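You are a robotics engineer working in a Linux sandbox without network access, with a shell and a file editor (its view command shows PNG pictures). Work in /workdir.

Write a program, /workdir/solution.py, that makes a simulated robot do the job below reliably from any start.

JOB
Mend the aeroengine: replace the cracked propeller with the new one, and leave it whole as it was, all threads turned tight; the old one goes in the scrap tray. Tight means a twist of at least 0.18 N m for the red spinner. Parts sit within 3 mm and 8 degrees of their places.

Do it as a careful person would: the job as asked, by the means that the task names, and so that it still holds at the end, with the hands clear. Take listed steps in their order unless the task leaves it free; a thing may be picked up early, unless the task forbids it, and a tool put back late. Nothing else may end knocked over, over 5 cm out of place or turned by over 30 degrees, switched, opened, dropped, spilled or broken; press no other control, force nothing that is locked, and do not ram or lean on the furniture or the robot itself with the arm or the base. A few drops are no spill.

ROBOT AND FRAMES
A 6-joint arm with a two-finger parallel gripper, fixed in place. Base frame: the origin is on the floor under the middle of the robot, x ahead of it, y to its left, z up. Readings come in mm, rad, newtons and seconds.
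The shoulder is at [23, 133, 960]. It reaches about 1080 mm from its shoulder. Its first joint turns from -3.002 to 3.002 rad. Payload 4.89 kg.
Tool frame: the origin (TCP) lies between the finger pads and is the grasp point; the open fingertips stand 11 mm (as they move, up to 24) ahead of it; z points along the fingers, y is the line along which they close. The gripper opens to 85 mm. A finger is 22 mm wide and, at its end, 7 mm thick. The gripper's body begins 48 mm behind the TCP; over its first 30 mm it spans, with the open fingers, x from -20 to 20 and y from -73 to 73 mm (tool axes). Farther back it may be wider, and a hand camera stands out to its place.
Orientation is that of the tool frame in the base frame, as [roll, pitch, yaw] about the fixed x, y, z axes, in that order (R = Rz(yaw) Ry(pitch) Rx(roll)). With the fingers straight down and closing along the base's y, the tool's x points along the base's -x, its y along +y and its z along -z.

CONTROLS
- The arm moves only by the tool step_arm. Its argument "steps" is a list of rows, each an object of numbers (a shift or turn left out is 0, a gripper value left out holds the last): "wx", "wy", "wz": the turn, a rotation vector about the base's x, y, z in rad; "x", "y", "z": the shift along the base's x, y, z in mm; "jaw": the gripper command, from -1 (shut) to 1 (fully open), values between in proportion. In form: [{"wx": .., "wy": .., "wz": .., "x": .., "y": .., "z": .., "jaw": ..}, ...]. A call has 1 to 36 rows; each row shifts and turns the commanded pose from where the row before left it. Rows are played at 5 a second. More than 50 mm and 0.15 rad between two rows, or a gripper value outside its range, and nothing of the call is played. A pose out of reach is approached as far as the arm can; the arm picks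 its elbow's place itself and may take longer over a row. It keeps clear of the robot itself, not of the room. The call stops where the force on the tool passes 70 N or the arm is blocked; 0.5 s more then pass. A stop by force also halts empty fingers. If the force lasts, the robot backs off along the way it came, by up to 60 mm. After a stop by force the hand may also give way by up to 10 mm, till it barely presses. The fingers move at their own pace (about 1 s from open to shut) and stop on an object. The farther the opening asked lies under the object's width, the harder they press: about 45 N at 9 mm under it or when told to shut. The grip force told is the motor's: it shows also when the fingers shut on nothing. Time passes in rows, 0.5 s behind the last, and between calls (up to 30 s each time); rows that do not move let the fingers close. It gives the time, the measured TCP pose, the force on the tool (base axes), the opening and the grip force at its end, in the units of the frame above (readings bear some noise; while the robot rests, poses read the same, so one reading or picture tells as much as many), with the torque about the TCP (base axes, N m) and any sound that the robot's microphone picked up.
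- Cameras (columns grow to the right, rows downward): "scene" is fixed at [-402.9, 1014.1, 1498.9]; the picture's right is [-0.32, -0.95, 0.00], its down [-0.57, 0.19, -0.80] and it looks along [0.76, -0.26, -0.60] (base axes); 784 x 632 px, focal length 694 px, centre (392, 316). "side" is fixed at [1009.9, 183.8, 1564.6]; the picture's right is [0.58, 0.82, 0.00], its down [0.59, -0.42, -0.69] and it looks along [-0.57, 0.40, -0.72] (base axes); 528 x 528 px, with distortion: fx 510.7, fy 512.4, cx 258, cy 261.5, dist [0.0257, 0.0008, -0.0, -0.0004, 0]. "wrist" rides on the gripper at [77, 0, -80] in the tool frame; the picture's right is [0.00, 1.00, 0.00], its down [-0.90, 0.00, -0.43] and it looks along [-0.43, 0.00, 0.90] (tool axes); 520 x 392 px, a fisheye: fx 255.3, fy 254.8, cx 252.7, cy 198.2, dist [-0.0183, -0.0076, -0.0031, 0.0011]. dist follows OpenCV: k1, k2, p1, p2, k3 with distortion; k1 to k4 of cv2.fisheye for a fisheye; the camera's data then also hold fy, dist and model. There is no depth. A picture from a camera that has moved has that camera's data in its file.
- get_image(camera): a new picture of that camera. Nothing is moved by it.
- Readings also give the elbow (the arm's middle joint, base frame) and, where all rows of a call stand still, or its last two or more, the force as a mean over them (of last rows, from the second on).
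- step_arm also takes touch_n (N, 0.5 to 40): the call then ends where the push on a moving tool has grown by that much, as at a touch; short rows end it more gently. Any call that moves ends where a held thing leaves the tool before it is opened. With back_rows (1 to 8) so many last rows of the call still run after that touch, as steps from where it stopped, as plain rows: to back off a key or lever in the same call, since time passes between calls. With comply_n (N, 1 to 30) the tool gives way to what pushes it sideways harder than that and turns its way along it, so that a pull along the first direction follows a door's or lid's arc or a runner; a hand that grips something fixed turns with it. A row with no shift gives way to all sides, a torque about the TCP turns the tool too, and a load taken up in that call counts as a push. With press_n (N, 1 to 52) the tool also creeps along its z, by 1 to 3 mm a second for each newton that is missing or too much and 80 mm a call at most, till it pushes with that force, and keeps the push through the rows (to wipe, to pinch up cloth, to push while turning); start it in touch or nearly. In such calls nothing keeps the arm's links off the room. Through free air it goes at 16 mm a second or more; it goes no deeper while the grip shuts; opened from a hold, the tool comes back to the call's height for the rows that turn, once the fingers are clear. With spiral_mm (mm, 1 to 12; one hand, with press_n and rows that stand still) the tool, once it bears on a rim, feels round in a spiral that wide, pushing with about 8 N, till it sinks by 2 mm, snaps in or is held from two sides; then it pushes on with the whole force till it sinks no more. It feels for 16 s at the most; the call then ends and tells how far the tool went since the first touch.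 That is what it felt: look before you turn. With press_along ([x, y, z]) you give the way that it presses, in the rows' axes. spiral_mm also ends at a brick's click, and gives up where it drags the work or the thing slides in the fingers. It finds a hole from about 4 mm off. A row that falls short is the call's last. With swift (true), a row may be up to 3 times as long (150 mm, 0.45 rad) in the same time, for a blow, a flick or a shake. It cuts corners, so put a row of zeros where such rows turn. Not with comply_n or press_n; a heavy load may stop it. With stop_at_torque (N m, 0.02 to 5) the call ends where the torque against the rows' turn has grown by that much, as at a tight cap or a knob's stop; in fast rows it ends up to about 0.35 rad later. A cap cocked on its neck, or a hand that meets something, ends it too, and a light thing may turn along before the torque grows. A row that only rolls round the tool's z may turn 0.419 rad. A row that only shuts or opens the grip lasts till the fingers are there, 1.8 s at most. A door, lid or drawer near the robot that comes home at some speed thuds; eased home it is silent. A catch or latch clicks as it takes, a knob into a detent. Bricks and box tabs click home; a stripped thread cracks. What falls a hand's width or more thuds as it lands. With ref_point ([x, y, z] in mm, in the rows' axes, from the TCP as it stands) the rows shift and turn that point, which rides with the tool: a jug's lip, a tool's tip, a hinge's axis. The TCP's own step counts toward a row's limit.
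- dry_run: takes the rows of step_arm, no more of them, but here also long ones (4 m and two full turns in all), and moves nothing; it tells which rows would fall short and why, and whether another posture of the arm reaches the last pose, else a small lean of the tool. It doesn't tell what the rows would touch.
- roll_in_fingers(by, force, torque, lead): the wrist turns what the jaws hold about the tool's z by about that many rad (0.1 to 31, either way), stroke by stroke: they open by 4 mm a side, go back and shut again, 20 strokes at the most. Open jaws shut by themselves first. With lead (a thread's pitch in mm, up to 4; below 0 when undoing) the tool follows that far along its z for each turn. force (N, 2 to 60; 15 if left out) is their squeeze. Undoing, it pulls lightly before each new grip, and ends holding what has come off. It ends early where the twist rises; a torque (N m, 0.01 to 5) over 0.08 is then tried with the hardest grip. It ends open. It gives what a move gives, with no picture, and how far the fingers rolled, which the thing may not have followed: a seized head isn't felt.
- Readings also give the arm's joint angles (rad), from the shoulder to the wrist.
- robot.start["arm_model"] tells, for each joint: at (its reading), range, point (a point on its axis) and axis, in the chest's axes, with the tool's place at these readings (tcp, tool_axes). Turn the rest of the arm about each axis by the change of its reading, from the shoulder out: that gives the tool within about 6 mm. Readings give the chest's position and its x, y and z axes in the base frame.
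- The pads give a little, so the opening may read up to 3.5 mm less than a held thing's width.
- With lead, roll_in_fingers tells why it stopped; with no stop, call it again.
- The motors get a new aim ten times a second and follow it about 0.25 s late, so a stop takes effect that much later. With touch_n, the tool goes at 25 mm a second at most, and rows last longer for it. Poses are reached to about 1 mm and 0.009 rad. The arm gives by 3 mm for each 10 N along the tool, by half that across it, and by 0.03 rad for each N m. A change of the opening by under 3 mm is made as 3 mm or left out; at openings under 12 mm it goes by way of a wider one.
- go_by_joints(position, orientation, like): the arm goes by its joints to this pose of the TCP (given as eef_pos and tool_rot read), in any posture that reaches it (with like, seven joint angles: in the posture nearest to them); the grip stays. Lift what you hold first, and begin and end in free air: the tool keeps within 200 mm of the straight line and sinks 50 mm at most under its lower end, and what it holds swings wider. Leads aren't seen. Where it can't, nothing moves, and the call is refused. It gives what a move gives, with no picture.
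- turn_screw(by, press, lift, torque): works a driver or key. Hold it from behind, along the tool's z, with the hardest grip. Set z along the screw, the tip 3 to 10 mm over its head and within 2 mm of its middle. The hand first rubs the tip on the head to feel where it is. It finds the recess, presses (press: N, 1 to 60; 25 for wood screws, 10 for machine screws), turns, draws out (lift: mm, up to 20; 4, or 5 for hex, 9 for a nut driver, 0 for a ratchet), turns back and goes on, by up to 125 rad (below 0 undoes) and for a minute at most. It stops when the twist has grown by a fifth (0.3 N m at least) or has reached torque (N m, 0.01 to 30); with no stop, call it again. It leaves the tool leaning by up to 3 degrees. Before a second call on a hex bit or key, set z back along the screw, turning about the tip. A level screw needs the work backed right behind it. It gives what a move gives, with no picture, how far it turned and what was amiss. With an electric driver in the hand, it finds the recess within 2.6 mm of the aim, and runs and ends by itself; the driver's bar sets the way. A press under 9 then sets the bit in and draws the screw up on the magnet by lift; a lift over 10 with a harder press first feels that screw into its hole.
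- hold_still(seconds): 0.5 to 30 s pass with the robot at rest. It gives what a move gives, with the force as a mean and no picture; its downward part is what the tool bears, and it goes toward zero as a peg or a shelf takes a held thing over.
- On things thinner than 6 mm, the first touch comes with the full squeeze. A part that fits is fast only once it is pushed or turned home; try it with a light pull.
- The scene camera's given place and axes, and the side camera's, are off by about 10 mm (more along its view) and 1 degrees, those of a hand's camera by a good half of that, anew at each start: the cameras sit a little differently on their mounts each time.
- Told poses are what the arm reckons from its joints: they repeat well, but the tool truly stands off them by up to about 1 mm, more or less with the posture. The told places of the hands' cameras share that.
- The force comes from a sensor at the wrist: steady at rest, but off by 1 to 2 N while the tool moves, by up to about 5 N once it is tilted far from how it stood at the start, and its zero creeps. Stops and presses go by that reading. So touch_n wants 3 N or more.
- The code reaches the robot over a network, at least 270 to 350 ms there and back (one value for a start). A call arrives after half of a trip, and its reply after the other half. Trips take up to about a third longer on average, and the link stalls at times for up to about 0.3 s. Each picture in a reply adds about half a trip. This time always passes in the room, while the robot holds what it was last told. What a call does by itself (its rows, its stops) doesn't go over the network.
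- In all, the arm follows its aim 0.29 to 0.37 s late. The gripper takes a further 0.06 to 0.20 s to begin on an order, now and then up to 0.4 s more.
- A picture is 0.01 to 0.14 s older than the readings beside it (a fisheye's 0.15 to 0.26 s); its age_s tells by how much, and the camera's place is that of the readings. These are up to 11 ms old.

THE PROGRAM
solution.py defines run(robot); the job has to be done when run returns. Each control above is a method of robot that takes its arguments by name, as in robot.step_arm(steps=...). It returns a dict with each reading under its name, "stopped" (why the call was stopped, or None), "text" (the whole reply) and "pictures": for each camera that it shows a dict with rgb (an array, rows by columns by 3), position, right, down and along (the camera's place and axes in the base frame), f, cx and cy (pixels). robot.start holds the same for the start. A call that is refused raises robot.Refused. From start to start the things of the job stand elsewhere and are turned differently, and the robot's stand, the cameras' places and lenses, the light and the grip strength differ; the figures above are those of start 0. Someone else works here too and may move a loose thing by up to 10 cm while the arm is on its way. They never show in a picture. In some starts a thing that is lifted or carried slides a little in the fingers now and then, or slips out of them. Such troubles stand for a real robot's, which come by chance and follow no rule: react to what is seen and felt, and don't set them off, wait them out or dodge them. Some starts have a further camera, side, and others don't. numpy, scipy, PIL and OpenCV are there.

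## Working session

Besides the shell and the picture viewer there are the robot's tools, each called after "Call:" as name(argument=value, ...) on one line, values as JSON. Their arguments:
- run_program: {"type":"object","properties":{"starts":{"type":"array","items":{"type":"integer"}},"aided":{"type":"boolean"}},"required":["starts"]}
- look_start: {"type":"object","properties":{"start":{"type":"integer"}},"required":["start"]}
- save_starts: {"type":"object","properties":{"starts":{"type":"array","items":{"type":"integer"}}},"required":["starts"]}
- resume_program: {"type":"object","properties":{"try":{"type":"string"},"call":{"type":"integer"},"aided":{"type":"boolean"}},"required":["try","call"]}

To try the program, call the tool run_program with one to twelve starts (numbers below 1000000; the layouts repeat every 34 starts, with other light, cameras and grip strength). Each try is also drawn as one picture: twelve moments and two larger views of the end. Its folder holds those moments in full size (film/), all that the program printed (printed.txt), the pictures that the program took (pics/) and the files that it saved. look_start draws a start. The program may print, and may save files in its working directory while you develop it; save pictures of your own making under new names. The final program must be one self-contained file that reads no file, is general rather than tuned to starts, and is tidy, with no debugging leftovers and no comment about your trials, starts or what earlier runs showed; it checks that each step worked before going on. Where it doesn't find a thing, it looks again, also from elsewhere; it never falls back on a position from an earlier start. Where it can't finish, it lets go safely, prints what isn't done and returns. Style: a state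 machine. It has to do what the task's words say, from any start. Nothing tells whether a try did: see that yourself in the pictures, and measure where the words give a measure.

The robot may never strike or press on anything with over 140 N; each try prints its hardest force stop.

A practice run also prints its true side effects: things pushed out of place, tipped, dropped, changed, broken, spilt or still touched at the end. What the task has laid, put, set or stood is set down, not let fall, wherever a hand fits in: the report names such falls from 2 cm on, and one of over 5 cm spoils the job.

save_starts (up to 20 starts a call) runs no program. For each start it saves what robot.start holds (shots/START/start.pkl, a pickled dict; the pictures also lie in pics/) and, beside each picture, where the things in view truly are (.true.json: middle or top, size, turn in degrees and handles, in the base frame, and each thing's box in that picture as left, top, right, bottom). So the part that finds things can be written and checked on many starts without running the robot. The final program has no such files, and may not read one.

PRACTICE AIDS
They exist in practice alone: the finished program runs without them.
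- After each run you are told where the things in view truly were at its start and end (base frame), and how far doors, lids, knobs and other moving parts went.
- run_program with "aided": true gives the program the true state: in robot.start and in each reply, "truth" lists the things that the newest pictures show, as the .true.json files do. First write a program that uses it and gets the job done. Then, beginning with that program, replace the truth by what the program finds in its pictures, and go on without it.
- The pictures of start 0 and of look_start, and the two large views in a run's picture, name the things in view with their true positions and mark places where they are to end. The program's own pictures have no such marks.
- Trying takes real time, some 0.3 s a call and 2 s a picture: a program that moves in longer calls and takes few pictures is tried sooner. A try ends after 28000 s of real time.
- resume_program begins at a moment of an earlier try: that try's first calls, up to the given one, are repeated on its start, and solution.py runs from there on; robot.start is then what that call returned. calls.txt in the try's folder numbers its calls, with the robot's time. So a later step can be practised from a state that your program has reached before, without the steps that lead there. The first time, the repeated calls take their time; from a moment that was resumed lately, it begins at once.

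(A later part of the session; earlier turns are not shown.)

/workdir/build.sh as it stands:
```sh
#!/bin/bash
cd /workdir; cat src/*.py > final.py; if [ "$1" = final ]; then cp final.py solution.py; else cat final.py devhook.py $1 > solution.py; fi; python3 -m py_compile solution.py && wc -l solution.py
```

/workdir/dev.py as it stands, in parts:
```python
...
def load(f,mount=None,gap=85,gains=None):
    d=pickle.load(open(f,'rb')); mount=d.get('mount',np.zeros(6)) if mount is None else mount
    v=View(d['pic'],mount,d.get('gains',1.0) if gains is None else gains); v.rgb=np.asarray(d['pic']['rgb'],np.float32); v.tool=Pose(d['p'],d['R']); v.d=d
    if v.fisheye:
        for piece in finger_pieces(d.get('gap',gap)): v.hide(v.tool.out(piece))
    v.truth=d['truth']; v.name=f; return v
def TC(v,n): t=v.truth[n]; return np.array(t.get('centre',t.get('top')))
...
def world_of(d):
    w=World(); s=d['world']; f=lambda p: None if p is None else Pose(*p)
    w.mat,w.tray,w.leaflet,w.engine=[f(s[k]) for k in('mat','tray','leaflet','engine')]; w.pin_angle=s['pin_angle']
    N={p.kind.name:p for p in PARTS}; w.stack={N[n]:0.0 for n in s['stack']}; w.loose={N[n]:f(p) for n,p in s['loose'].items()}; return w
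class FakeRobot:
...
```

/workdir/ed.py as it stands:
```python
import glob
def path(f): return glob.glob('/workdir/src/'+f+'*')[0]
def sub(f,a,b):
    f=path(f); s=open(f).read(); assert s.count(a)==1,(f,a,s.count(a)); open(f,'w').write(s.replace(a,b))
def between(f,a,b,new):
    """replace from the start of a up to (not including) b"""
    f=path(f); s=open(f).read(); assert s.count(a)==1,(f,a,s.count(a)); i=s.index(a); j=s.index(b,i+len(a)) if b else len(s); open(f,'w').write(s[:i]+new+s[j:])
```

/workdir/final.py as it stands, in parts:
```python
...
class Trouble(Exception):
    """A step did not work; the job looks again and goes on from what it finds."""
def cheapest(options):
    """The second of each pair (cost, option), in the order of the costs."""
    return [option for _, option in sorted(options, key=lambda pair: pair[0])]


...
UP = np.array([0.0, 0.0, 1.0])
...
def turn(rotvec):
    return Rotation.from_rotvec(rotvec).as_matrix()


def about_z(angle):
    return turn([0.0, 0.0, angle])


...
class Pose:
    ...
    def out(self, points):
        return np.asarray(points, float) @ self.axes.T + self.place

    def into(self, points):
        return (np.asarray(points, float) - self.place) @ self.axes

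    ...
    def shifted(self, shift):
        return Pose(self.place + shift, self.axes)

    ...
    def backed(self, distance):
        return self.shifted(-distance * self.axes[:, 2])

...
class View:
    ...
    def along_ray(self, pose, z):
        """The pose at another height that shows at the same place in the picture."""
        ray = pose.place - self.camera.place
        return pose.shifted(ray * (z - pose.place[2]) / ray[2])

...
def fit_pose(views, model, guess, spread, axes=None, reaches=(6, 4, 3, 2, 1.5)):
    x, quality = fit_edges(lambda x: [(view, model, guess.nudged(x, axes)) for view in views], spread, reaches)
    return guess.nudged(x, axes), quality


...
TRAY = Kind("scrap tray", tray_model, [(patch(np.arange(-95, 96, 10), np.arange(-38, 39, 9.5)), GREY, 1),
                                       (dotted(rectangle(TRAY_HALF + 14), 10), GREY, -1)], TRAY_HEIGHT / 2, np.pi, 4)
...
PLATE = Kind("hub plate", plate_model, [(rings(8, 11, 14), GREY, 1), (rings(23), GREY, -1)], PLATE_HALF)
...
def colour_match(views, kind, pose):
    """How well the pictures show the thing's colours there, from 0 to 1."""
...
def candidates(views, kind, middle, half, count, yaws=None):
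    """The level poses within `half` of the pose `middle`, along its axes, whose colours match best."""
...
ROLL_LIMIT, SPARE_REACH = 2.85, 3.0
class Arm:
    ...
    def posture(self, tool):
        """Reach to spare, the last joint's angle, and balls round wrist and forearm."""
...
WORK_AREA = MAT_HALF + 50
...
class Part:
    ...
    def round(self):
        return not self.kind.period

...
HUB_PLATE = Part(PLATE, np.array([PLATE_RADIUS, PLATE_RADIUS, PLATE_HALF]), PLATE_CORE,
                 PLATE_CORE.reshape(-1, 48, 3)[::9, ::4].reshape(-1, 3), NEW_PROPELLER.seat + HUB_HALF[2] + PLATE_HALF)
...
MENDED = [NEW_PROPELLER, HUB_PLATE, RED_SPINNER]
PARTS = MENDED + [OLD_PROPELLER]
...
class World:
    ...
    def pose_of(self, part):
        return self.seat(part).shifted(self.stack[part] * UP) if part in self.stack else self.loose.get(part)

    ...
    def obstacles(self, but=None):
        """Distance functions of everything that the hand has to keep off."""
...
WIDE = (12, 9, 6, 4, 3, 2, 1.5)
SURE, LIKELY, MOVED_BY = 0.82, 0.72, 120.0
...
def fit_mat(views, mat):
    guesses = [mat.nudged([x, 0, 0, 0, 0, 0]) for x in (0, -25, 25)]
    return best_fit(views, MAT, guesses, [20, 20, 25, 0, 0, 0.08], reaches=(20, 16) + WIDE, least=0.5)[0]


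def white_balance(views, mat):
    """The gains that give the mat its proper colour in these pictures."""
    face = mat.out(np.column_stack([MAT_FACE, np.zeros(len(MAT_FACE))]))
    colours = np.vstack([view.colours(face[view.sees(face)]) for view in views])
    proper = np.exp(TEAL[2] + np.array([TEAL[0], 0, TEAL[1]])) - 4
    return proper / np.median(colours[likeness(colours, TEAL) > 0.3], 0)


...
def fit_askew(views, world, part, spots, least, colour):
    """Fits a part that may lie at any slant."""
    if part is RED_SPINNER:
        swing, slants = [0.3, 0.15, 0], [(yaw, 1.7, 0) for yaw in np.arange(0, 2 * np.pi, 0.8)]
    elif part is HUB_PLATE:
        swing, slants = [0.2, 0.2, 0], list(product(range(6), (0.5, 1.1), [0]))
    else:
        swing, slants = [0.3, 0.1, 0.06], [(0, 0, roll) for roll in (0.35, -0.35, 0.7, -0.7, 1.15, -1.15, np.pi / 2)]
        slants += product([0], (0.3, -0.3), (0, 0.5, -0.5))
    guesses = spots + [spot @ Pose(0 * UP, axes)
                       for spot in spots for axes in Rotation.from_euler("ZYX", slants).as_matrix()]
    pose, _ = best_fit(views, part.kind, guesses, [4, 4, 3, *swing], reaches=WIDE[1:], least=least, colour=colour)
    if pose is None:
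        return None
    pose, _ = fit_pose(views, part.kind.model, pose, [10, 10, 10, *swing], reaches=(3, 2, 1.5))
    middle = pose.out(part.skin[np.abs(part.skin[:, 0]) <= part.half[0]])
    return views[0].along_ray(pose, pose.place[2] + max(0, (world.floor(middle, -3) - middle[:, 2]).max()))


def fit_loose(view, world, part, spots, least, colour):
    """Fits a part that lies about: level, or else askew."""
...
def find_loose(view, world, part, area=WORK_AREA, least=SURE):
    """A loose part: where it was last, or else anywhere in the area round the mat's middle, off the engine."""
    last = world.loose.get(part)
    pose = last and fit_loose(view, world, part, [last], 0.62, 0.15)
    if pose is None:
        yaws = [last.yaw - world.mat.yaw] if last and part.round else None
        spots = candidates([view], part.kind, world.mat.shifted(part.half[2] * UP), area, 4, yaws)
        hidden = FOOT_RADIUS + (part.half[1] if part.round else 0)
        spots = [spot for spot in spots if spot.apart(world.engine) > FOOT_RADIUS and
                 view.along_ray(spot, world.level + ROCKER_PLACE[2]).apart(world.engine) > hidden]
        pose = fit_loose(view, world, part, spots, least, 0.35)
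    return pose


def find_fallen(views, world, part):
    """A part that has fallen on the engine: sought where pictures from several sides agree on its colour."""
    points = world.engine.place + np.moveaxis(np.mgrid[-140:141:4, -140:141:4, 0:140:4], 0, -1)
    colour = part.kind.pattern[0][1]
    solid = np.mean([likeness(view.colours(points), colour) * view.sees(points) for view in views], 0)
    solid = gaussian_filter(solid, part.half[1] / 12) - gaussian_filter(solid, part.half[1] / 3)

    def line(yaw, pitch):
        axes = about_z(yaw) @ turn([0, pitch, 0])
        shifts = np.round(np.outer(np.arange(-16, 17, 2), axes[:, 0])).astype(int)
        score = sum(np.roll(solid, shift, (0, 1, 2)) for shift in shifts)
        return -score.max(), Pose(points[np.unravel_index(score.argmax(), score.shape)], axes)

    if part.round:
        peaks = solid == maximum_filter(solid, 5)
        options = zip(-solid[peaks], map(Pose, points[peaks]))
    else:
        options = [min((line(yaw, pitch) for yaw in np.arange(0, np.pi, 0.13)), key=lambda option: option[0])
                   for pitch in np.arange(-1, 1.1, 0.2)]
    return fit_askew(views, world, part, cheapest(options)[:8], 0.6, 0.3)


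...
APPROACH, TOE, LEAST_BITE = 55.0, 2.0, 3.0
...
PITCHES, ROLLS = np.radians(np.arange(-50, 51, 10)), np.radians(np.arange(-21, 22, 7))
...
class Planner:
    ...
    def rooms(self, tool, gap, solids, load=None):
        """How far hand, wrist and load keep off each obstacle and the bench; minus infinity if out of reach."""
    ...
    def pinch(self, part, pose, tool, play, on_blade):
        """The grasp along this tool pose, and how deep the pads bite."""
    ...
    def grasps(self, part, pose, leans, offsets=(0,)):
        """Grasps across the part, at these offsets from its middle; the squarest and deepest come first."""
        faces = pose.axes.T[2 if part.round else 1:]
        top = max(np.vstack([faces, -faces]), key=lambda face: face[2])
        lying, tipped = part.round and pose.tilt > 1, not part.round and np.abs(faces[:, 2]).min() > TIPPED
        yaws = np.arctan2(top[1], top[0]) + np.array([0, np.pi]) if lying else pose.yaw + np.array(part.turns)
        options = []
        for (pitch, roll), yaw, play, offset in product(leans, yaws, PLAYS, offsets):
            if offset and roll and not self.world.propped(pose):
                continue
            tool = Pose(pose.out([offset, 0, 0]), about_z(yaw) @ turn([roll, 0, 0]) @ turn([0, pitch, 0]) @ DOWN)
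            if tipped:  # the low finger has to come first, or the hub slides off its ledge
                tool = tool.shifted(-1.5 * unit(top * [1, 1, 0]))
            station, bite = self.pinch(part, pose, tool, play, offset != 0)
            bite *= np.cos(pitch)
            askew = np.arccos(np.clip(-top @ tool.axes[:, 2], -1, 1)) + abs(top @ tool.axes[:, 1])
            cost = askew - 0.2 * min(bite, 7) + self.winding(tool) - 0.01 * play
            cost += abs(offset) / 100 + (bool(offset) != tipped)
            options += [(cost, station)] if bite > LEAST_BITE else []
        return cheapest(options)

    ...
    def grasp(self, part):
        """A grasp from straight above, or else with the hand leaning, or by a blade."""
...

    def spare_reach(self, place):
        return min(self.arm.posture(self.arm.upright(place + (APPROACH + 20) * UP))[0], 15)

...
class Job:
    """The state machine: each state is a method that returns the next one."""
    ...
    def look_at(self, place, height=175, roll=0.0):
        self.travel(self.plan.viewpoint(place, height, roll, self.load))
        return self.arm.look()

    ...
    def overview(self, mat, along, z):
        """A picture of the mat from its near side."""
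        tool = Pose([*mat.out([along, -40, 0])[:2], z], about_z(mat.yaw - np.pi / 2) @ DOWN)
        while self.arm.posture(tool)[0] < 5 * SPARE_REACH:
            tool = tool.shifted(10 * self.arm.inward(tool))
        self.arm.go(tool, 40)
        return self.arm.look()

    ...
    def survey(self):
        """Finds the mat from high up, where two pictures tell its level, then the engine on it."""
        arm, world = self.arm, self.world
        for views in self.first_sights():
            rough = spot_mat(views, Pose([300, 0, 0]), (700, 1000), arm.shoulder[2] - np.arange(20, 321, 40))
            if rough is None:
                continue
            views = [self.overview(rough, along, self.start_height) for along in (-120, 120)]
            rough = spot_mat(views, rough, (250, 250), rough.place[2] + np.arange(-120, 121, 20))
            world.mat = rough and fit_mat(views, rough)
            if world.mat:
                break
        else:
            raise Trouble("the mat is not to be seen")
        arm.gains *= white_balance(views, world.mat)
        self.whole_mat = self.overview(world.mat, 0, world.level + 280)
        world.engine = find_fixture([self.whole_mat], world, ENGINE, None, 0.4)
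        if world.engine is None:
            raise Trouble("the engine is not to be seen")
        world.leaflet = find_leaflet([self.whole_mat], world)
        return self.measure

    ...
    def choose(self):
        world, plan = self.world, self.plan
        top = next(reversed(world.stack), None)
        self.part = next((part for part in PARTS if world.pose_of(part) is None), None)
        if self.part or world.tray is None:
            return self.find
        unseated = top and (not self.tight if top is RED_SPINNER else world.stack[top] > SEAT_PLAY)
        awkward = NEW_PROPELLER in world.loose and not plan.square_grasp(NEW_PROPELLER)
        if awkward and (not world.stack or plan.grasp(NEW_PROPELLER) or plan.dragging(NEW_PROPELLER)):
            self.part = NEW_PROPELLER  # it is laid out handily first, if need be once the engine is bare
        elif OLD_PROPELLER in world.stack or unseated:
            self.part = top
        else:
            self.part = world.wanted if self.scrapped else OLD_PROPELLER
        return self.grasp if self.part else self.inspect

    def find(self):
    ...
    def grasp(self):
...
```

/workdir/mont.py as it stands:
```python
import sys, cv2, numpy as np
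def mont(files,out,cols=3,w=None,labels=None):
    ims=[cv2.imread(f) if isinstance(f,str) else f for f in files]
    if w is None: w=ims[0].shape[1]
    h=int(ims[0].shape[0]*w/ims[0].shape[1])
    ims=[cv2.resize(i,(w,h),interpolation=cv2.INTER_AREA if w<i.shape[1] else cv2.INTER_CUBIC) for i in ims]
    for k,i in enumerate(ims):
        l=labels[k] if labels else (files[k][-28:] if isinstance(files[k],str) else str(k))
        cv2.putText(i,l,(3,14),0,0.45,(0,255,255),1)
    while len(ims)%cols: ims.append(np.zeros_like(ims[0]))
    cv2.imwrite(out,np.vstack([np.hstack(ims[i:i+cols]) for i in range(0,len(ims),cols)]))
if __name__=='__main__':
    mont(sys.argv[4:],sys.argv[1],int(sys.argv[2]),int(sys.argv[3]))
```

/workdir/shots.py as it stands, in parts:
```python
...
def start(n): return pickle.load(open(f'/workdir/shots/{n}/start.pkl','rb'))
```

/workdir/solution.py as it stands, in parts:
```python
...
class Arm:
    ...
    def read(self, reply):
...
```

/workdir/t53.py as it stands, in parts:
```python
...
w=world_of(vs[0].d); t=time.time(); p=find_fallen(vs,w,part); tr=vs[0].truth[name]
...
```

```bash
cd /workdir && grep -E "hub plate|  pic" runs/048_start111/log.txt | sed 's/  */ /g' | cut -c1-130 | head -24; cat > t59.py <<'E'
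from dev import *
import collections
fs=sorted(glob.glob('runs/048_start111/*.pkl')); v=load(fs[-1]); w=world_of(v.d); a=Arm(FakeRobot()); a.tool=v.tool; a.gap=52; p=Planner(a,w)
w.loose[HUB_PLATE]=find_loose(v,w,HUB_PLATE,WORK_AREA+140) or Pose([722,770,784]); pose=w.loose[HUB_PLATE]; print(pose.place,w.mat.into(pose.place))
st=p.grasps(HUB_PLATE,pose,product(PITCHES,[0])); print(len(st)); sol=w.obstacles(but=HUB_PLATE); c=collections.Counter()
for s in st:
    sp,roll,_=a.posture(s.tool.backed(3)); r=p.rooms(s.tool.backed(3),s.opening,sol)
    c[(round(np.degrees(s.tool.tilt)),'reach' if sp<SPARE_REACH else 'roll' if abs(roll)>ROLL_LIMIT else (int(r.argmin()),r.min()>4))]+=1
print(len(sol),sorted(c.items(),key=str))
E
python3 t59.py
```

```text
 404 #7 TRUTH hub plate [722. 770. 784.] -131.0 0
 404 #7 pic 0 P[579.4 674.6 994.2][-179.9 -0.1 -136.6]
 411 #12 pic 1 P[578.8 674.6 994.7][-179.9 -0.1 -136.6]
 416 #16 pic 2 P[545.1 701.7 964.1][ 180. -0.1 -133.7]
 416 #16 find_loose hub plate [325. 160.] 0.82 -> None (0.0s)
 416 #16 find_on_shaft hub plate -> None q0.34 q0.43 q0.37 q0.41 q0.28 q0.33 (0.0s)
 420 #18 pic 3 P[656.9 597.6 964.4][ 179.7 0.1 -143.9]
 420 #18 find_loose hub plate [325. 160.] 0.82 -> None (0.0s)
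 420 #18 find_on_shaft hub plate -> None q0.41 q0.44 q0.38 q0.54 q0.35 q0.37 (0.0s)
 424 #20 pic 4 P[425.2 788.6 964.6][-179.9 0.2 -124. ]
 424 #20 find_loose hub plate [325. 160.] 0.82 -> None q0.37 q0.32 q0.29 q0.49 q0.37 q0.33 q0.32 q0.38 (0.1s)
 424 #20 find_on_shaft hub plate -> None q0.38 q0.42 q0.35 q0.43 q0.39 q0.34 (0.0s)
 429 #22 pic 5 P[769.3 491.3 964.4][ 180. -0.1 -154. ]
 429 #22 find_loose hub plate [325. 160.] 0.82 -> None (0.0s)
 429 #22 find_loose hub plate [325. 160.] 0.72 -> None (0.0s)
 429 #22 find_on_shaft hub plate -> None q0.33 q0.44 q0.39 q0.37 q0.41 q0.31 (0.0s)
 429 #22 find_loose hub plate [325. 160.] 0.72 -> None (0.0s)
 429 #22 find_on_shaft hub plate -> None q0.42 q0.39 q0.40 q0.49 q0.41 q0.32 (0.0s)
 429 #22 find_loose hub plate [325. 160.] 0.72 -> None q0.37 q0.32 q0.29 q0.49 q0.37 q0.33 q0.32 q0.38 (0.1s)
 429 #22 find_on_shaft hub plate -> None q0.38 q0.42 q0.35 q0.43 q0.39 q0.34 (0.0s)
 429 #22 find_loose hub plate [325. 160.] 0.72 -> None (0.0s)
 433 #24 pic 6 P[581.2 647.8 994.3][-179.6 -0.1 137.5]
 440 #26 pic 7 P[552.3 674.5 994.3][179.7 0.1 -50.8]
 444 #28 pic 8 P[579.1 675.3 993.9][-180. -0.1 -136.5]
[722.36 770.73 784.74] [  2.35 190.69  -4.5 ]
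200
20 [((0, 'reach'), 40), ((10, 'reach'), 80), ((20, 'reach'), 80)]
```

```bash
cd /workdir && python3 - <<'E'
from ed import *
sub('70', '''            station, bite = self.pinch(part, pose, tool, play, offset != 0)
''', '''            if part.round:  # leaning pads reach deepest with their low corners
                tool = tool.shifted(np.clip(14 * tool.axes[2, 0], -7, 7) * tool.axes[:, 0])
            station, bite = self.pinch(part, pose, tool, play, offset != 0)
''')
E
python3 t59.py; ./build.sh "x_resume.py x_a.py"
```

```text
[722.36 770.73 784.74] [  2.35 190.69  -4.5 ]
360
20 [((0, 'reach'), 40), ((10, 'reach'), 80), ((20, 'reach'), 80), ((30, 'reach'), 64), ((30, 'roll'), 4), ((30, (20, np.True_)), 6), ((30, (4, np.False_)), 2), ((30, (5, np.False_)), 4), ((40, 'reach'), 60), ((40, 'roll'), 4), ((40, (17, np.False_)), 2), ((40, (20, np.True_)), 4), ((40, (3, np.False_)), 2), ((40, (4, np.False_)), 4), ((40, (5, np.False_)), 2), ((40, (6, np.False_)), 2)]
1816 solution.py
```

Call:
resume_program(try="032_start111", call=130, aided=true)

```text
start 111: the program ran to its end; ended at 580 s after 96 calls; force stops 0; side effects: none; picture: runs/049_start111/film.png
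truly, at the start (base frame, mm): model aeroengine middle [566.0, 661.0, 850.0], turned -102.0 degrees; new propeller middle [406.0, 754.0, 796.0], turned 32.0 degrees; hub plate middle [564.0, 661.0, 895.0], turned -102.0 degrees; red spinner middle [564.0, 661.0, 918.0], turned -102.0 degrees; cracked propeller middle [564.0, 661.0, 884.0], turned -102.0 degrees; scrap tray top [750.0, 483.0, 793.0], turned -43.0 degrees
truly, at the end (base frame, mm): model aeroengine middle [566.0, 661.0, 850.0], turned -102.0 degrees; new propeller middle [564.0, 661.0, 884.0], turned 78.0 degrees; hub plate middle [696.0, 597.0, 804.0], turned 169.0 degrees; red spinner middle [677.0, 579.0, 807.0], turned 45.0 degrees; cracked propeller middle [753.0, 482.0, 800.0], turned -133.0 degrees; scrap tray top [750.0, 483.0, 793.0], turned -43.0 degrees; teal project board middle [590.0, 633.0, 784.0], turned -43.0 degrees; steel parts dish middle [707.0, 842.0, 801.0], turned -45.0 degrees; timer dial middle [608.0, 912.0, 828.0], turned to 0.0 degrees (shut 0.0, open 355.0); kitchen timer middle [608.0, 912.0, 797.0], turned -45.0 degrees; pencil middle [795.0, 760.0, 784.0], turned 43.0 degrees; scrap tray middle [750.0, 483.0, 801.0], turned -43.0 degrees; right mouse button middle [594.0, 1040.0, 810.0], turned to -0.0 degrees (shut 0.0, open 2.0); black computer mouse middle [565.0, 1033.0, 801.0], turned -42.0 degrees; magnifying glass middle [919.0, 707.0, 789.0], turned 25.0 degrees; left mouse button middle [568.0, 1063.0, 810.0], turned to -0.0 degrees (shut 0.0, open 2.0)
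truly, parts that move: right mouse button turns from 0 (shut) to 2 (open) degrees: -0 at the start, -0 to -0 on the way, -0 at the end; left mouse button turns from 0 (shut) to 2 (open) degrees: -0 at the start, -0 to -0 on the way, -0 at the end; timer dial turns from 0 (shut) to 355 (open) degrees: 0 at the start, 0 to 0 on the way, 0 at the end; scroll wheel turns from 0 (shut) to 360 (open) degrees: 0 at the start, 0 to 0 on the way, 0 at the end
0 off [13.6  9.3] lands [142.9 -31.1  14.8] 169.0 129 pic 0 call 7 [the hand has no room for the hub plate] [the hand has no room for the hub plate] [the hub plate is gone from its place] [the hand has no room for the hub plate]
```

```bash
cd /workdir && python3 - <<'E'
from ed import *
sub('70', '''    def spare_reach(self, place):''', '''    def in_the_way(self, part):
        """A loose neighbour that can be taken away, if the part itself cannot be taken."""
        loose = self.world.loose
        if part not in loose or self.grasp(part):
            return None
        near = (other for other in MENDED if other in loose and other is not part and
                np.linalg.norm(loose[other].out(other.skin) - loose[part].place, axis=1).min() < APPROACH)
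        return next(filter(self.grasp, near), None)

    def spare_reach(self, place):''')
sub('80', '''        return self.grasp if self.part else self.inspect
''', '''        self.part = plan.in_the_way(self.part) or self.part
        return self.grasp if self.part else self.inspect
''')
E
./build.sh "x_resume.py x_a.py"; grep -E "hub plate" runs/049_start111/log.txt | sed 's/  */ /g' | cut -c1-110 | grep -v "None" | head
```

```text
1826 solution.py
 404 #7 TRUTH hub plate [696. 597. 804.] 169.0 129
 444 #28 find_fallen hub plate -> P[627.6 650.1 842.2][ -7.7 61.6 -73.4] q0.45 q0.47 q0.47 q0.26 q0.46 q0.44 q
 444 #28 !! grasp the hand has no room for the hub plate
 484 #49 find_fallen hub plate -> P[628. 650.2 840.1][ -9.9 62.9 -73.4] q0.46 q0.45 q0.43 q0.31 q0.44 q0.46 q0
 484 #49 !! grasp the hand has no room for the hub plate
 525 #70 find_fallen hub plate -> P[515.7 698.7 842.4][ -15.6 53.8 -134.9] q0.43 q0.38 q0.41 q0.27 q0.48 q0.45
 525 #70 grasp hub plate -> S(P[515.7 698.7 851.4][180. 0. 153.1] o45) (0.7s)
 534 #74 !! grasp the hub plate is gone from its place
 579 #96 find_fallen hub plate -> P[518.4 696.8 844.1][ -10.8 54.2 -134.1] q0.41 q0.41 q0.45 q0.28 q0.42 q0.44
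 579 #96 !! grasp the hand has no room for the hub plate
```

Call:
resume_program(try="032_start111", call=130, aided=true)

```text
start 111: the program ran to its end; ended at 567 s after 91 calls; force stops 0; side effects: none; picture: runs/050_start111/film.png
truly, at the start (base frame, mm): model aeroengine middle [566.0, 661.0, 850.0], turned -102.0 degrees; new propeller middle [406.0, 754.0, 796.0], turned 32.0 degrees; hub plate middle [564.0, 661.0, 895.0], turned -102.0 degrees; red spinner middle [564.0, 661.0, 918.0], turned -102.0 degrees; cracked propeller middle [564.0, 661.0, 884.0], turned -102.0 degrees; scrap tray top [750.0, 483.0, 793.0], turned -43.0 degrees
truly, at the end (base frame, mm): model aeroengine middle [566.0, 661.0, 850.0], turned -102.0 degrees; new propeller middle [564.0, 661.0, 884.0], turned 78.0 degrees; hub plate middle [696.0, 597.0, 804.0], turned 169.0 degrees; red spinner middle [677.0, 579.0, 807.0], turned 45.0 degrees; cracked propeller middle [753.0, 482.0, 800.0], turned -133.0 degrees; scrap tray top [750.0, 483.0, 793.0], turned -43.0 degrees; teal project board middle [590.0, 633.0, 784.0], turned -43.0 degrees; steel parts dish middle [707.0, 842.0, 801.0], turned -45.0 degrees; timer dial middle [608.0, 912.0, 828.0], turned to 0.0 degrees (shut 0.0, open 355.0); kitchen timer middle [608.0, 912.0, 797.0], turned -45.0 degrees; pencil middle [795.0, 760.0, 784.0], turned 43.0 degrees; scrap tray middle [750.0, 483.0, 801.0], turned -43.0 degrees; right mouse button middle [594.0, 1040.0, 810.0], turned to -0.0 degrees (shut 0.0, open 2.0); black computer mouse middle [565.0, 1033.0, 801.0], turned -42.0 degrees; magnifying glass middle [919.0, 707.0, 789.0], turned 25.0 degrees; left mouse button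 middle [568.0, 1063.0, 810.0], turned to -0.0 degrees (shut 0.0, open 2.0)
truly, parts that move: right mouse button turns from 0 (shut) to 2 (open) degrees: -0 at the start, -0 to -0 on the way, -0 at the end; left mouse button turns from 0 (shut) to 2 (open) degrees: -0 at the start, -0 to -0 on the way, -0 at the end; timer dial turns from 0 (shut) to 355 (open) degrees: 0 at the start, 0 to 0 on the way, 0 at the end; scroll wheel turns from 0 (shut) to 360 (open) degrees: 0 at the start, 0 to 0 on the way, 0 at the end
0 off [13.6  9.3] lands [142.9 -31.1  14.8] 169.0 129 pic 0 call 7 [the hand has no room for the hub plate] [the hand has no room for the hub plate] [the hand has no room for the hub plate] [the hand has no room for the hub plate]
```

```bash
cd /workdir && cat t53.py; grep -E "find_loose hub|  pic" runs/050_start111/log.txt | sed 's/  */ /g' | cut -c1-130 | head -14; python3 t50.py 050_start111 plate 0 2 3 5
```

```text
from dev import *
run=sys.argv[1]; part={'old':OLD_PROPELLER,'new':NEW_PROPELLER,'plate':HUB_PLATE,'spinner':RED_SPINNER}[sys.argv[2]]; ims=[];lab=[]
name={'spinner': 'red spinner'}.get(part.kind.name, part.kind.name)
vs=[load(f'runs/{run}/{int(n):03d}.pkl') for n in sys.argv[3:]]
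_b=best_fit
def best_fit(views,kind,guesses,*a,**k):
    print([(g.place.round(),eul(g)) for g in guesses[:8]]); r=_b(views,kind,guesses,*a,**k); print('q',r[1]); return r
import dev; dev.best_fit=best_fit
w=world_of(vs[0].d); t=time.time(); p=find_fallen(vs,w,part); tr=vs[0].truth[name]
print(tr['centre'],tr['yaw'],tr['tilt'],p and (p.place.round(1),eul(p)),round(time.time()-t,1))
for v in vs: ims.append(overlay(v,part.kind.model if p else (lambda e:part.kind.model(e)[:1]),p or TP(v,name),400,1.8,box=110 if not part.round else 50)); lab.append('')
mont(ims,'v/a.png',min(4,len(ims)),400,lab)
 404 #7 pic 0 P[578.7 675. 994.2][-179.9 -0.2 -136.4]
 411 #12 pic 1 P[578.8 674.9 994.3][-179.9 -0.2 -136.4]
 416 #16 pic 2 P[545.5 701.3 965. ][ 179.7 0.2 -134.1]
 416 #16 find_loose hub plate [325. 160.] 0.82 -> None (0.0s)
 420 #18 pic 3 P[657.3 597.4 964.1][-179.7 -0.4 -143.8]
 420 #18 find_loose hub plate [325. 160.] 0.82 -> None (0.0s)
 424 #20 pic 4 P[425.1 788.7 964.3][-179.8 0.1 -123.6]
 424 #20 find_loose hub plate [325. 160.] 0.82 -> None q0.32 q0.58 q0.29 q0.00 q0.39 q0.29 q0.32 q0.38 (0.1s)
 429 #22 pic 5 P[769.3 491.5 963.8][ 179.6 0.2 -153.9]
 429 #22 find_loose hub plate [325. 160.] 0.82 -> None q0.40 q0.51 q0.49 q0.45 q0.58 q0.00 q0.46 q0.00 (0.1s)
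 429 #22 find_loose hub plate [325. 160.] 0.72 -> None (0.0s)
 429 #22 find_loose hub plate [325. 160.] 0.72 -> None (0.0s)
 429 #22 find_loose hub plate [325. 160.] 0.72 -> None q0.32 q0.58 q0.29 q0.00 q0.39 q0.29 q0.32 q0.38 (0.1s)
 429 #22 find_loose hub plate [325. 160.] 0.72 -> None q0.40 q0.51 q0.49 q0.45 q0.58 q0.00 q0.46 q0.00 (0.1s)
0 [696.0, 597.0, 804.0] 169.0 129 None 0.1
2 [696.0, 597.0, 804.0] 169.0 129 None 0.0
3 [696.0, 597.0, 804.0] 169.0 129 None 0.0
5 [696.0, 597.0, 804.0] 169.0 129 None 0.1
```

View /workdir/v/a.png

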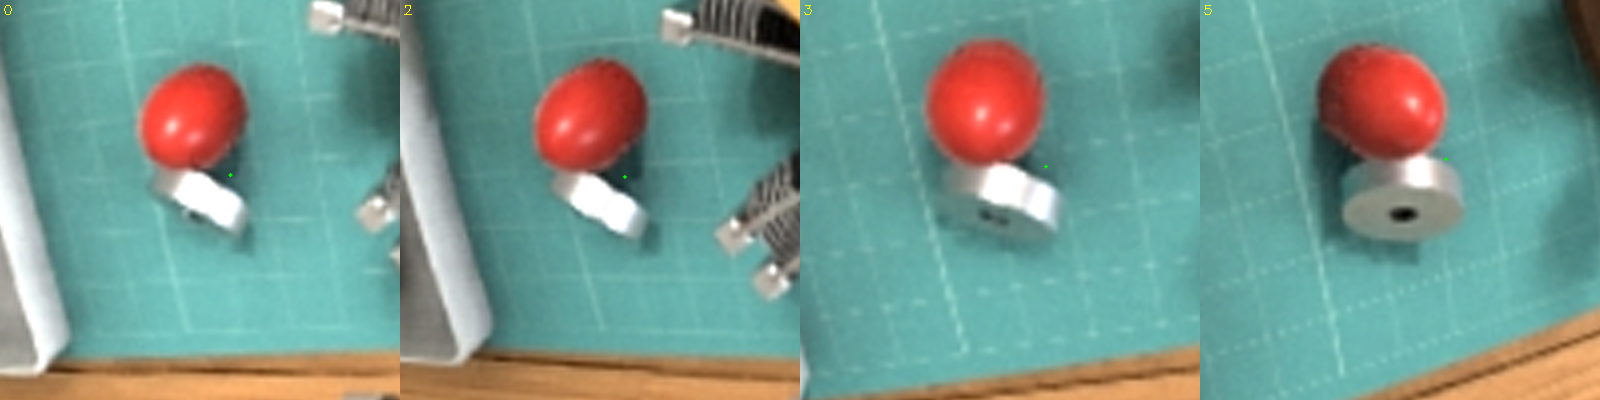

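```bash
cd /workdir && cat > t60.py <<'E'
from dev import *
for n in (3,5):
    v=load(f'runs/050_start111/{n:03d}.pkl'); w=world_of(v.d); c=TC(v,'hub plate'); part=HUB_PLATE
    sp=candidates([v],PLATE,w.mat.shifted(4.5*UP),WORK_AREA,4); print([(s.place.round(),round(colour_match([v],PLATE,s),2)) for s in sp], v.along_ray(Pose(c),793).place)
    R=[]
    for yaw,t in product(np.arange(0,6.28,.3),(.5,.9,1.2)):
        p,q=fit_pose([v],plate_model,Pose(c,about_z(yaw)@turn([0,t,0])),[4,4,3,.2,.2,0],reaches=WIDE[1:]); R.append((round(q,2),p.place.round(),round(np.degrees(p.tilt)),round(colour_match([v],PLATE,p),2)))
    print(sorted(R,key=lambda r:-r[0])[:3])
E
python3 t60.py; python3 t53.py 050_start111 plate 6 7 8 | tail -2
```

```text
[(array([591., 620., 794.]), np.float64(0.71)), (array([503., 724., 794.]), np.float64(0.65)), (array([632., 669., 794.]), np.float64(0.65)), (array([621., 742., 794.]), np.float64(0.64))] [700.4  598.99 793.  ]
[(np.float64(0.74), array([696., 596., 804.]), 23, np.float64(0.38)), (np.float64(0.71), array([696., 596., 804.]), 23, np.float64(0.36)), (np.float64(0.71), array([699., 596., 805.]), 85, np.float64(0.55))]
[(array([694., 603., 794.]), np.float64(0.72)), (array([537., 784., 794.]), np.float64(0.59)), (array([508., 645., 794.]), np.float64(0.42)), (array([565., 644., 794.]), np.float64(0.59))] [695.8  603.23 793.  ]
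[(np.float64(0.97), array([696., 597., 804.]), 51, np.float64(0.62)), (np.float64(0.95), array([696., 597., 804.]), 51, np.float64(0.63)), (np.float64(0.71), array([697., 598., 805.]), 64, np.float64(0.77))]
q 0.6766862193137873
[696.0, 597.0, 804.0] 169.0 129 (array([626.4, 649.9, 843.8]), array([ -8.8,  63.5, -73.8])) 1.4
```

```bash
cd /workdir && python3 - <<'E'
from ed import *
sub('65', "list(product(range(6), (0.5, 1.1), [0]))", "list(product(np.arange(0, 2 * np.pi, 0.53), (0.4, 0.8, 1.2), [0]))")
sub('65', "area, 4, yaws)", "area, 10, yaws)")
sub('65', "fit_loose(view, world, part, spots, least, 0.35)", "fit_loose(view, world, part, spots[:4], least, 0.35)")
sub('65', "cheapest(options)[:8], 0.6, 0.3)", "cheapest(options)[:8], SURE if part.round else 0.6, 0.3)")
E
python3 t50.py 050_start111 plate 0 2 3 5;  python3 t53.py 050_start111 plate 6 7 8 | tail -1; ./build.sh "x_resume.py x_a.py"
```

```text
0 [696.0, 597.0, 804.0] 169.0 129 None 0.4
2 [696.0, 597.0, 804.0] 169.0 129 None 0.2
3 [696.0, 597.0, 804.0] 169.0 129 None 0.4
5 [696.0, 597.0, 804.0] 169.0 129 (array([696. , 596.5, 805.2]), array([ 2.4, 50. , 17.7])) 0.1
[696.0, 597.0, 804.0] 169.0 129 None 3.5
1826 solution.py
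```

Call:
resume_program(try="032_start111", call=130, aided=true)

```text
start 111: the program ran to its end; ended at 644 s after 118 calls; force stops 0; side effects: re plate on the floor; picture: runs/051_start111/film.png
truly, at the start (base frame, mm): model aeroengine middle [566.0, 661.0, 850.0], turned -102.0 degrees; new propeller middle [406.0, 754.0, 796.0], turned 32.0 degrees; hub plate middle [564.0, 661.0, 895.0], turned -102.0 degrees; red spinner middle [564.0, 661.0, 918.0], turned -102.0 degrees; cracked propeller middle [564.0, 661.0, 884.0], turned -102.0 degrees; scrap tray top [750.0, 483.0, 793.0], turned -43.0 degrees
truly, at the end (base frame, mm): model aeroengine middle [566.0, 661.0, 850.0], turned -102.0 degrees; new propeller middle [564.0, 661.0, 884.0], turned 78.0 degrees; hub plate middle [629.0, 1470.0, 4.0], turned -95.0 degrees; red spinner middle [677.0, 580.0, 807.0], turned 45.0 degrees; cracked propeller middle [753.0, 482.0, 800.0], turned -133.0 degrees; scrap tray top [750.0, 483.0, 793.0], turned -43.0 degrees; teal project board middle [590.0, 633.0, 784.0], turned -43.0 degrees; steel parts dish middle [707.0, 842.0, 801.0], turned -45.0 degrees; timer dial middle [608.0, 912.0, 828.0], turned to 0.0 degrees (shut 0.0, open 355.0); kitchen timer middle [608.0, 912.0, 797.0], turned -45.0 degrees; pencil middle [795.0, 760.0, 784.0], turned 43.0 degrees; scrap tray middle [750.0, 483.0, 801.0], turned -43.0 degrees; right mouse button middle [594.0, 1040.0, 810.0], turned to -0.0 degrees (shut 0.0, open 2.0); black computer mouse middle [565.0, 1033.0, 801.0], turned -42.0 degrees; magnifying glass middle [919.0, 707.0, 789.0], turned 25.0 degrees; left mouse button middle [568.0, 1063.0, 810.0], turned to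 -0.0 degrees (shut 0.0, open 2.0)
truly, parts that move: right mouse button turns from 0 (shut) to 2 (open) degrees: -0 at the start, -0 to -0 on the way, -0 at the end; left mouse button turns from 0 (shut) to 2 (open) degrees: -0 at the start, -0 to -0 on the way, -0 at the end; timer dial turns from 0 (shut) to 355 (open) degrees: 0 at the start, 0 to 0 on the way, 0 at the end; scroll wheel turns from 0 (shut) to 360 (open) degrees: 0 at the start, 0 to 0 on the way, 0 at the end; tweezer leg turns from 0 (shut) to 6 (open) degrees: -0 at the start, -0 to -0 on the way, -0 at the end
0 off [13.6  9.3] lands [47.6 51.8 71.8] -107.0 171 pic 0 call 7 regained in 56
1 off [-5.  -6.7] lands [-100.3  805.7 -785.2] -95.0 180 pic 16 call 69 [the hub plate is not to be seen]
```

```bash
cd /workdir && python3 - <<'E'
from ed import *
sub('80', '''        self.part = next((part for part in PARTS if world.pose_of(part) is None), None)
        if self.part or world.tray is None:
            return self.find
''', '''        missing = next((part for part in PARTS if world.pose_of(part) is None), None)
        if missing or world.tray is None:
            self.part = missing if world.tray else None
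            return self.find
''')
sub('80', '''            world.mat = rough and fit_mat(views, rough)
            if world.mat:
                break
        else:
            raise Trouble("the mat is not to be seen")
        arm.gains *= white_balance(views, world.mat)
''', '''            mat = rough and fit_mat(views, rough)
            if mat:
                break
        else:
            raise Trouble("the mat is not to be seen")
        world.mat = mat
        arm.gains *= white_balance(views, mat)
''')
sub('80', "self.whole_mat = self.overview(world.mat, 0, world.level + 280)", "self.whole_mat = self.overview(mat, 0, world.level + 280)")
E
cat > x_b.py <<'E'

# ---- fault injection
_run2 = run
def run(robot):
    global calibrate, find_fixture, MOST_TROUBLES
    ex = [t for t in robot.start['truth'] if t['name'] == 'model aeroengine'][0]['centre'][0]
    if ex > 650:
        for n in ('scene', 'side'):
            if n in robot.start['pictures']: robot.start['pictures'][n]['rgb'] = np.zeros_like(robot.start['pictures'][n]['rgb'])
        robot.start['pictures']['wrist']['rgb'] = np.zeros_like(robot.start['pictures']['wrist']['rgb'])
        _c, _f, n = calibrate, find_fixture, dict(c=0, t=0)
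        def calibrate(*a):
            n['c'] += 1
            if n['c'] == 2: raise Trouble('injected')
            return _c(*a)
        def find_fixture(v, w, kind, *a):
            if kind is TRAY:
                n['t'] += 1
                if n['t'] < 2: return None
            return _f(v, w, kind, *a)
    else:
        MOST_TROUBLES = 1
        def mount(self):
            self.look_at(self.world.engine.place, 205); raise Trouble('injected')
        Job.mount = mount
    _run2(robot)
E
./build.sh x_b.py
```

```text
1807 solution.py
```

Call:
run_program(starts=[139,141], aided=true)

```text
start 139: the program ran to its end; ended at 673 s after 229 calls; force stops 0; side effects: none; picture: runs/052_start139/film.png
truly, at the start (base frame, mm): model aeroengine middle [672.0, 455.0, 850.0], turned -46.0 degrees; new propeller middle [584.0, 591.0, 796.0], turned -106.0 degrees; hub plate middle [671.0, 454.0, 895.0], turned -46.0 degrees; red spinner middle [671.0, 454.0, 918.0], turned -46.0 degrees; cracked propeller middle [671.0, 454.0, 884.0], turned -46.0 degrees; scrap tray top [761.0, 338.0, 793.0], turned -45.0 degrees
truly, at the end (base frame, mm): model aeroengine middle [672.0, 455.0, 850.0], turned -46.0 degrees; new propeller middle [671.0, 454.0, 884.0], turned 134.0 degrees; hub plate middle [670.0, 454.0, 895.0], turned -46.0 degrees; red spinner middle [671.0, 454.0, 918.0], turned 65.0 degrees; cracked propeller middle [763.0, 335.0, 800.0], turned 45.0 degrees; scrap tray top [761.0, 338.0, 793.0], turned -45.0 degrees; scrap tray middle [761.0, 338.0, 801.0], turned -45.0 degrees; teal project board middle [605.0, 493.0, 784.0], turned -45.0 degrees; pencil middle [831.0, 583.0, 784.0], turned 43.0 degrees; magnifying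 glass middle [955.0, 530.0, 789.0], turned 25.0 degrees; steel parts dish middle [742.0, 665.0, 801.0], turned -45.0 degrees; timer dial middle [643.0, 735.0, 828.0], turned to 0.0 degrees (shut 0.0, open 355.0)
truly, parts that move: timer dial turns from 0 (shut) to 355 (open) degrees: 0 at the start, 0 to 0 on the way, 0 at the end; right mouse button turns from 0 (shut) to 2 (open) degrees: -0 at the start, -0 to -0 on the way, -0 at the end; left mouse button turns from 0 (shut) to 2 (open) degrees: -0 at the start, -0 to -0 on the way, -0 at the end; scroll wheel turns from 0 (shut) to 360 (open) degrees: 0 at the start, 0 to 0 on the way, 0 at the end; tweezer leg turns from 0 (shut) to 6 (open) degrees: -0 at the start, -0 to -0 on the way, -0 at the end; nipper handle turns from 0 (shut) to 18 (open) degrees: -0 at the start, -0 to -0 on the way, -0 at the end
Trouble in measure: injected.
Done: the new propeller is on, the spinner bore 0.30 N m, the old one is in the tray.

start 141: the program ran to its end; ended at 371 s after 120 calls; force stops 0; side effects: none; picture: runs/052_start141/film.png
truly, at the start (base frame, mm): model aeroengine middle [603.0, 542.0, 850.0], turned -92.0 degrees; new propeller middle [474.0, 631.0, 796.0], turned 46.0 degrees; hub plate middle [601.0, 542.0, 895.0], turned -92.0 degrees; red spinner middle [601.0, 542.0, 918.0], turned -92.0 degrees; cracked propeller middle [601.0, 542.0, 884.0], turned -92.0 degrees; scrap tray top [792.0, 320.0, 793.0], turned -44.0 degrees
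truly, at the end (base frame, mm): model aeroengine middle [603.0, 542.0, 850.0], turned -92.0 degrees; new propeller middle [475.0, 632.0, 796.0], turned 50.0 degrees; hub plate middle [753.0, 470.0, 793.0], turned -92.0 degrees; red spinner middle [689.0, 406.0, 807.0], turned 60.0 degrees; cracked propeller middle [793.0, 318.0, 800.0], turned -135.0 degrees; scrap tray top [792.0, 320.0, 793.0], turned -44.0 degrees; timer dial middle [643.0, 735.0, 828.0], turned to 0.0 degrees (shut 0.0, open 355.0); kitchen timer middle [643.0, 735.0, 797.0], turned -45.0 degrees; teal project board middle [635.0, 474.0, 784.0], turned -44.0 degrees; black computer mouse middle [600.0, 856.0, 801.0], turned -42.0 degrees; steel parts dish middle [742.0, 665.0, 801.0], turned -45.0 degrees; right mouse button middle [630.0, 863.0, 810.0], turned to -0.0 degrees (shut 0.0, open 2.0); left mouse button middle [603.0, 886.0, 810.0], turned to -0.0 degrees (shut 0.0, open 2.0); aeroengine leaflet middle [209.0, 880.0, 913.0], turned -40.0 degrees; pencil middle [831.0, 583.0, 784.0], turned 43.0 degrees; steel tweezers middle [489.0, 1001.0, 788.0], turned 88.0 degrees
truly, parts that move: timer dial turns from 0 (shut) to 355 (open) degrees: 0 at the start, 0 to 0 on the way, 0 at the end; right mouse button turns from 0 (shut) to 2 (open) degrees: -0 at the start, -0 to -0 on the way, -0 at the end; left mouse button turns from 0 (shut) to 2 (open) degrees: -0 at the start, -0 to -0 on the way, -0 at the end; scroll wheel turns from 0 (shut) to 360 (open) degrees: 0 at the start, 0 to 0 on the way, 0 at the end; turntable switch turns from 0 (shut) to 24 (open) degrees: -0 at the start, -0 to -0 on the way, -0 at the end; parts case lid turns from 0 (shut) to 115 (open) degrees: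 -0 at the start, -0 to -0 on the way, -0 at the end; tweezer leg turns from 0 (shut) to 6 (open) degrees: -0 at the start, -0 to -0 on the way, -0 at the end
Trouble in mount: injected.
Trouble in mount: injected.
Not done: mounting the new propeller, mounting the hub plate, mounting the spinner, tightening the spinner
```

```bash
cd /workdir && ./build.sh final && wc -l solution.py && awk 'length>120' solution.py | head; grep -n "truth\|open(\|pickle\|import " solution.py; python3 -m pyflakes solution.py 2>&1 | head; python3 -c "import ast;ast.parse(open('solution.py').read());print('ok')"
```

```text
1714 solution.py
1714 solution.py
7:from dataclasses import dataclass
8:from functools import lru_cache
9:from itertools import islice, product
11:import cv2
12:import numpy as np
13:from scipy.ndimage import gaussian_filter, maximum_filter
14:from scipy.spatial.transform import Rotation
python3.13: No module named pyflakes
ok
```

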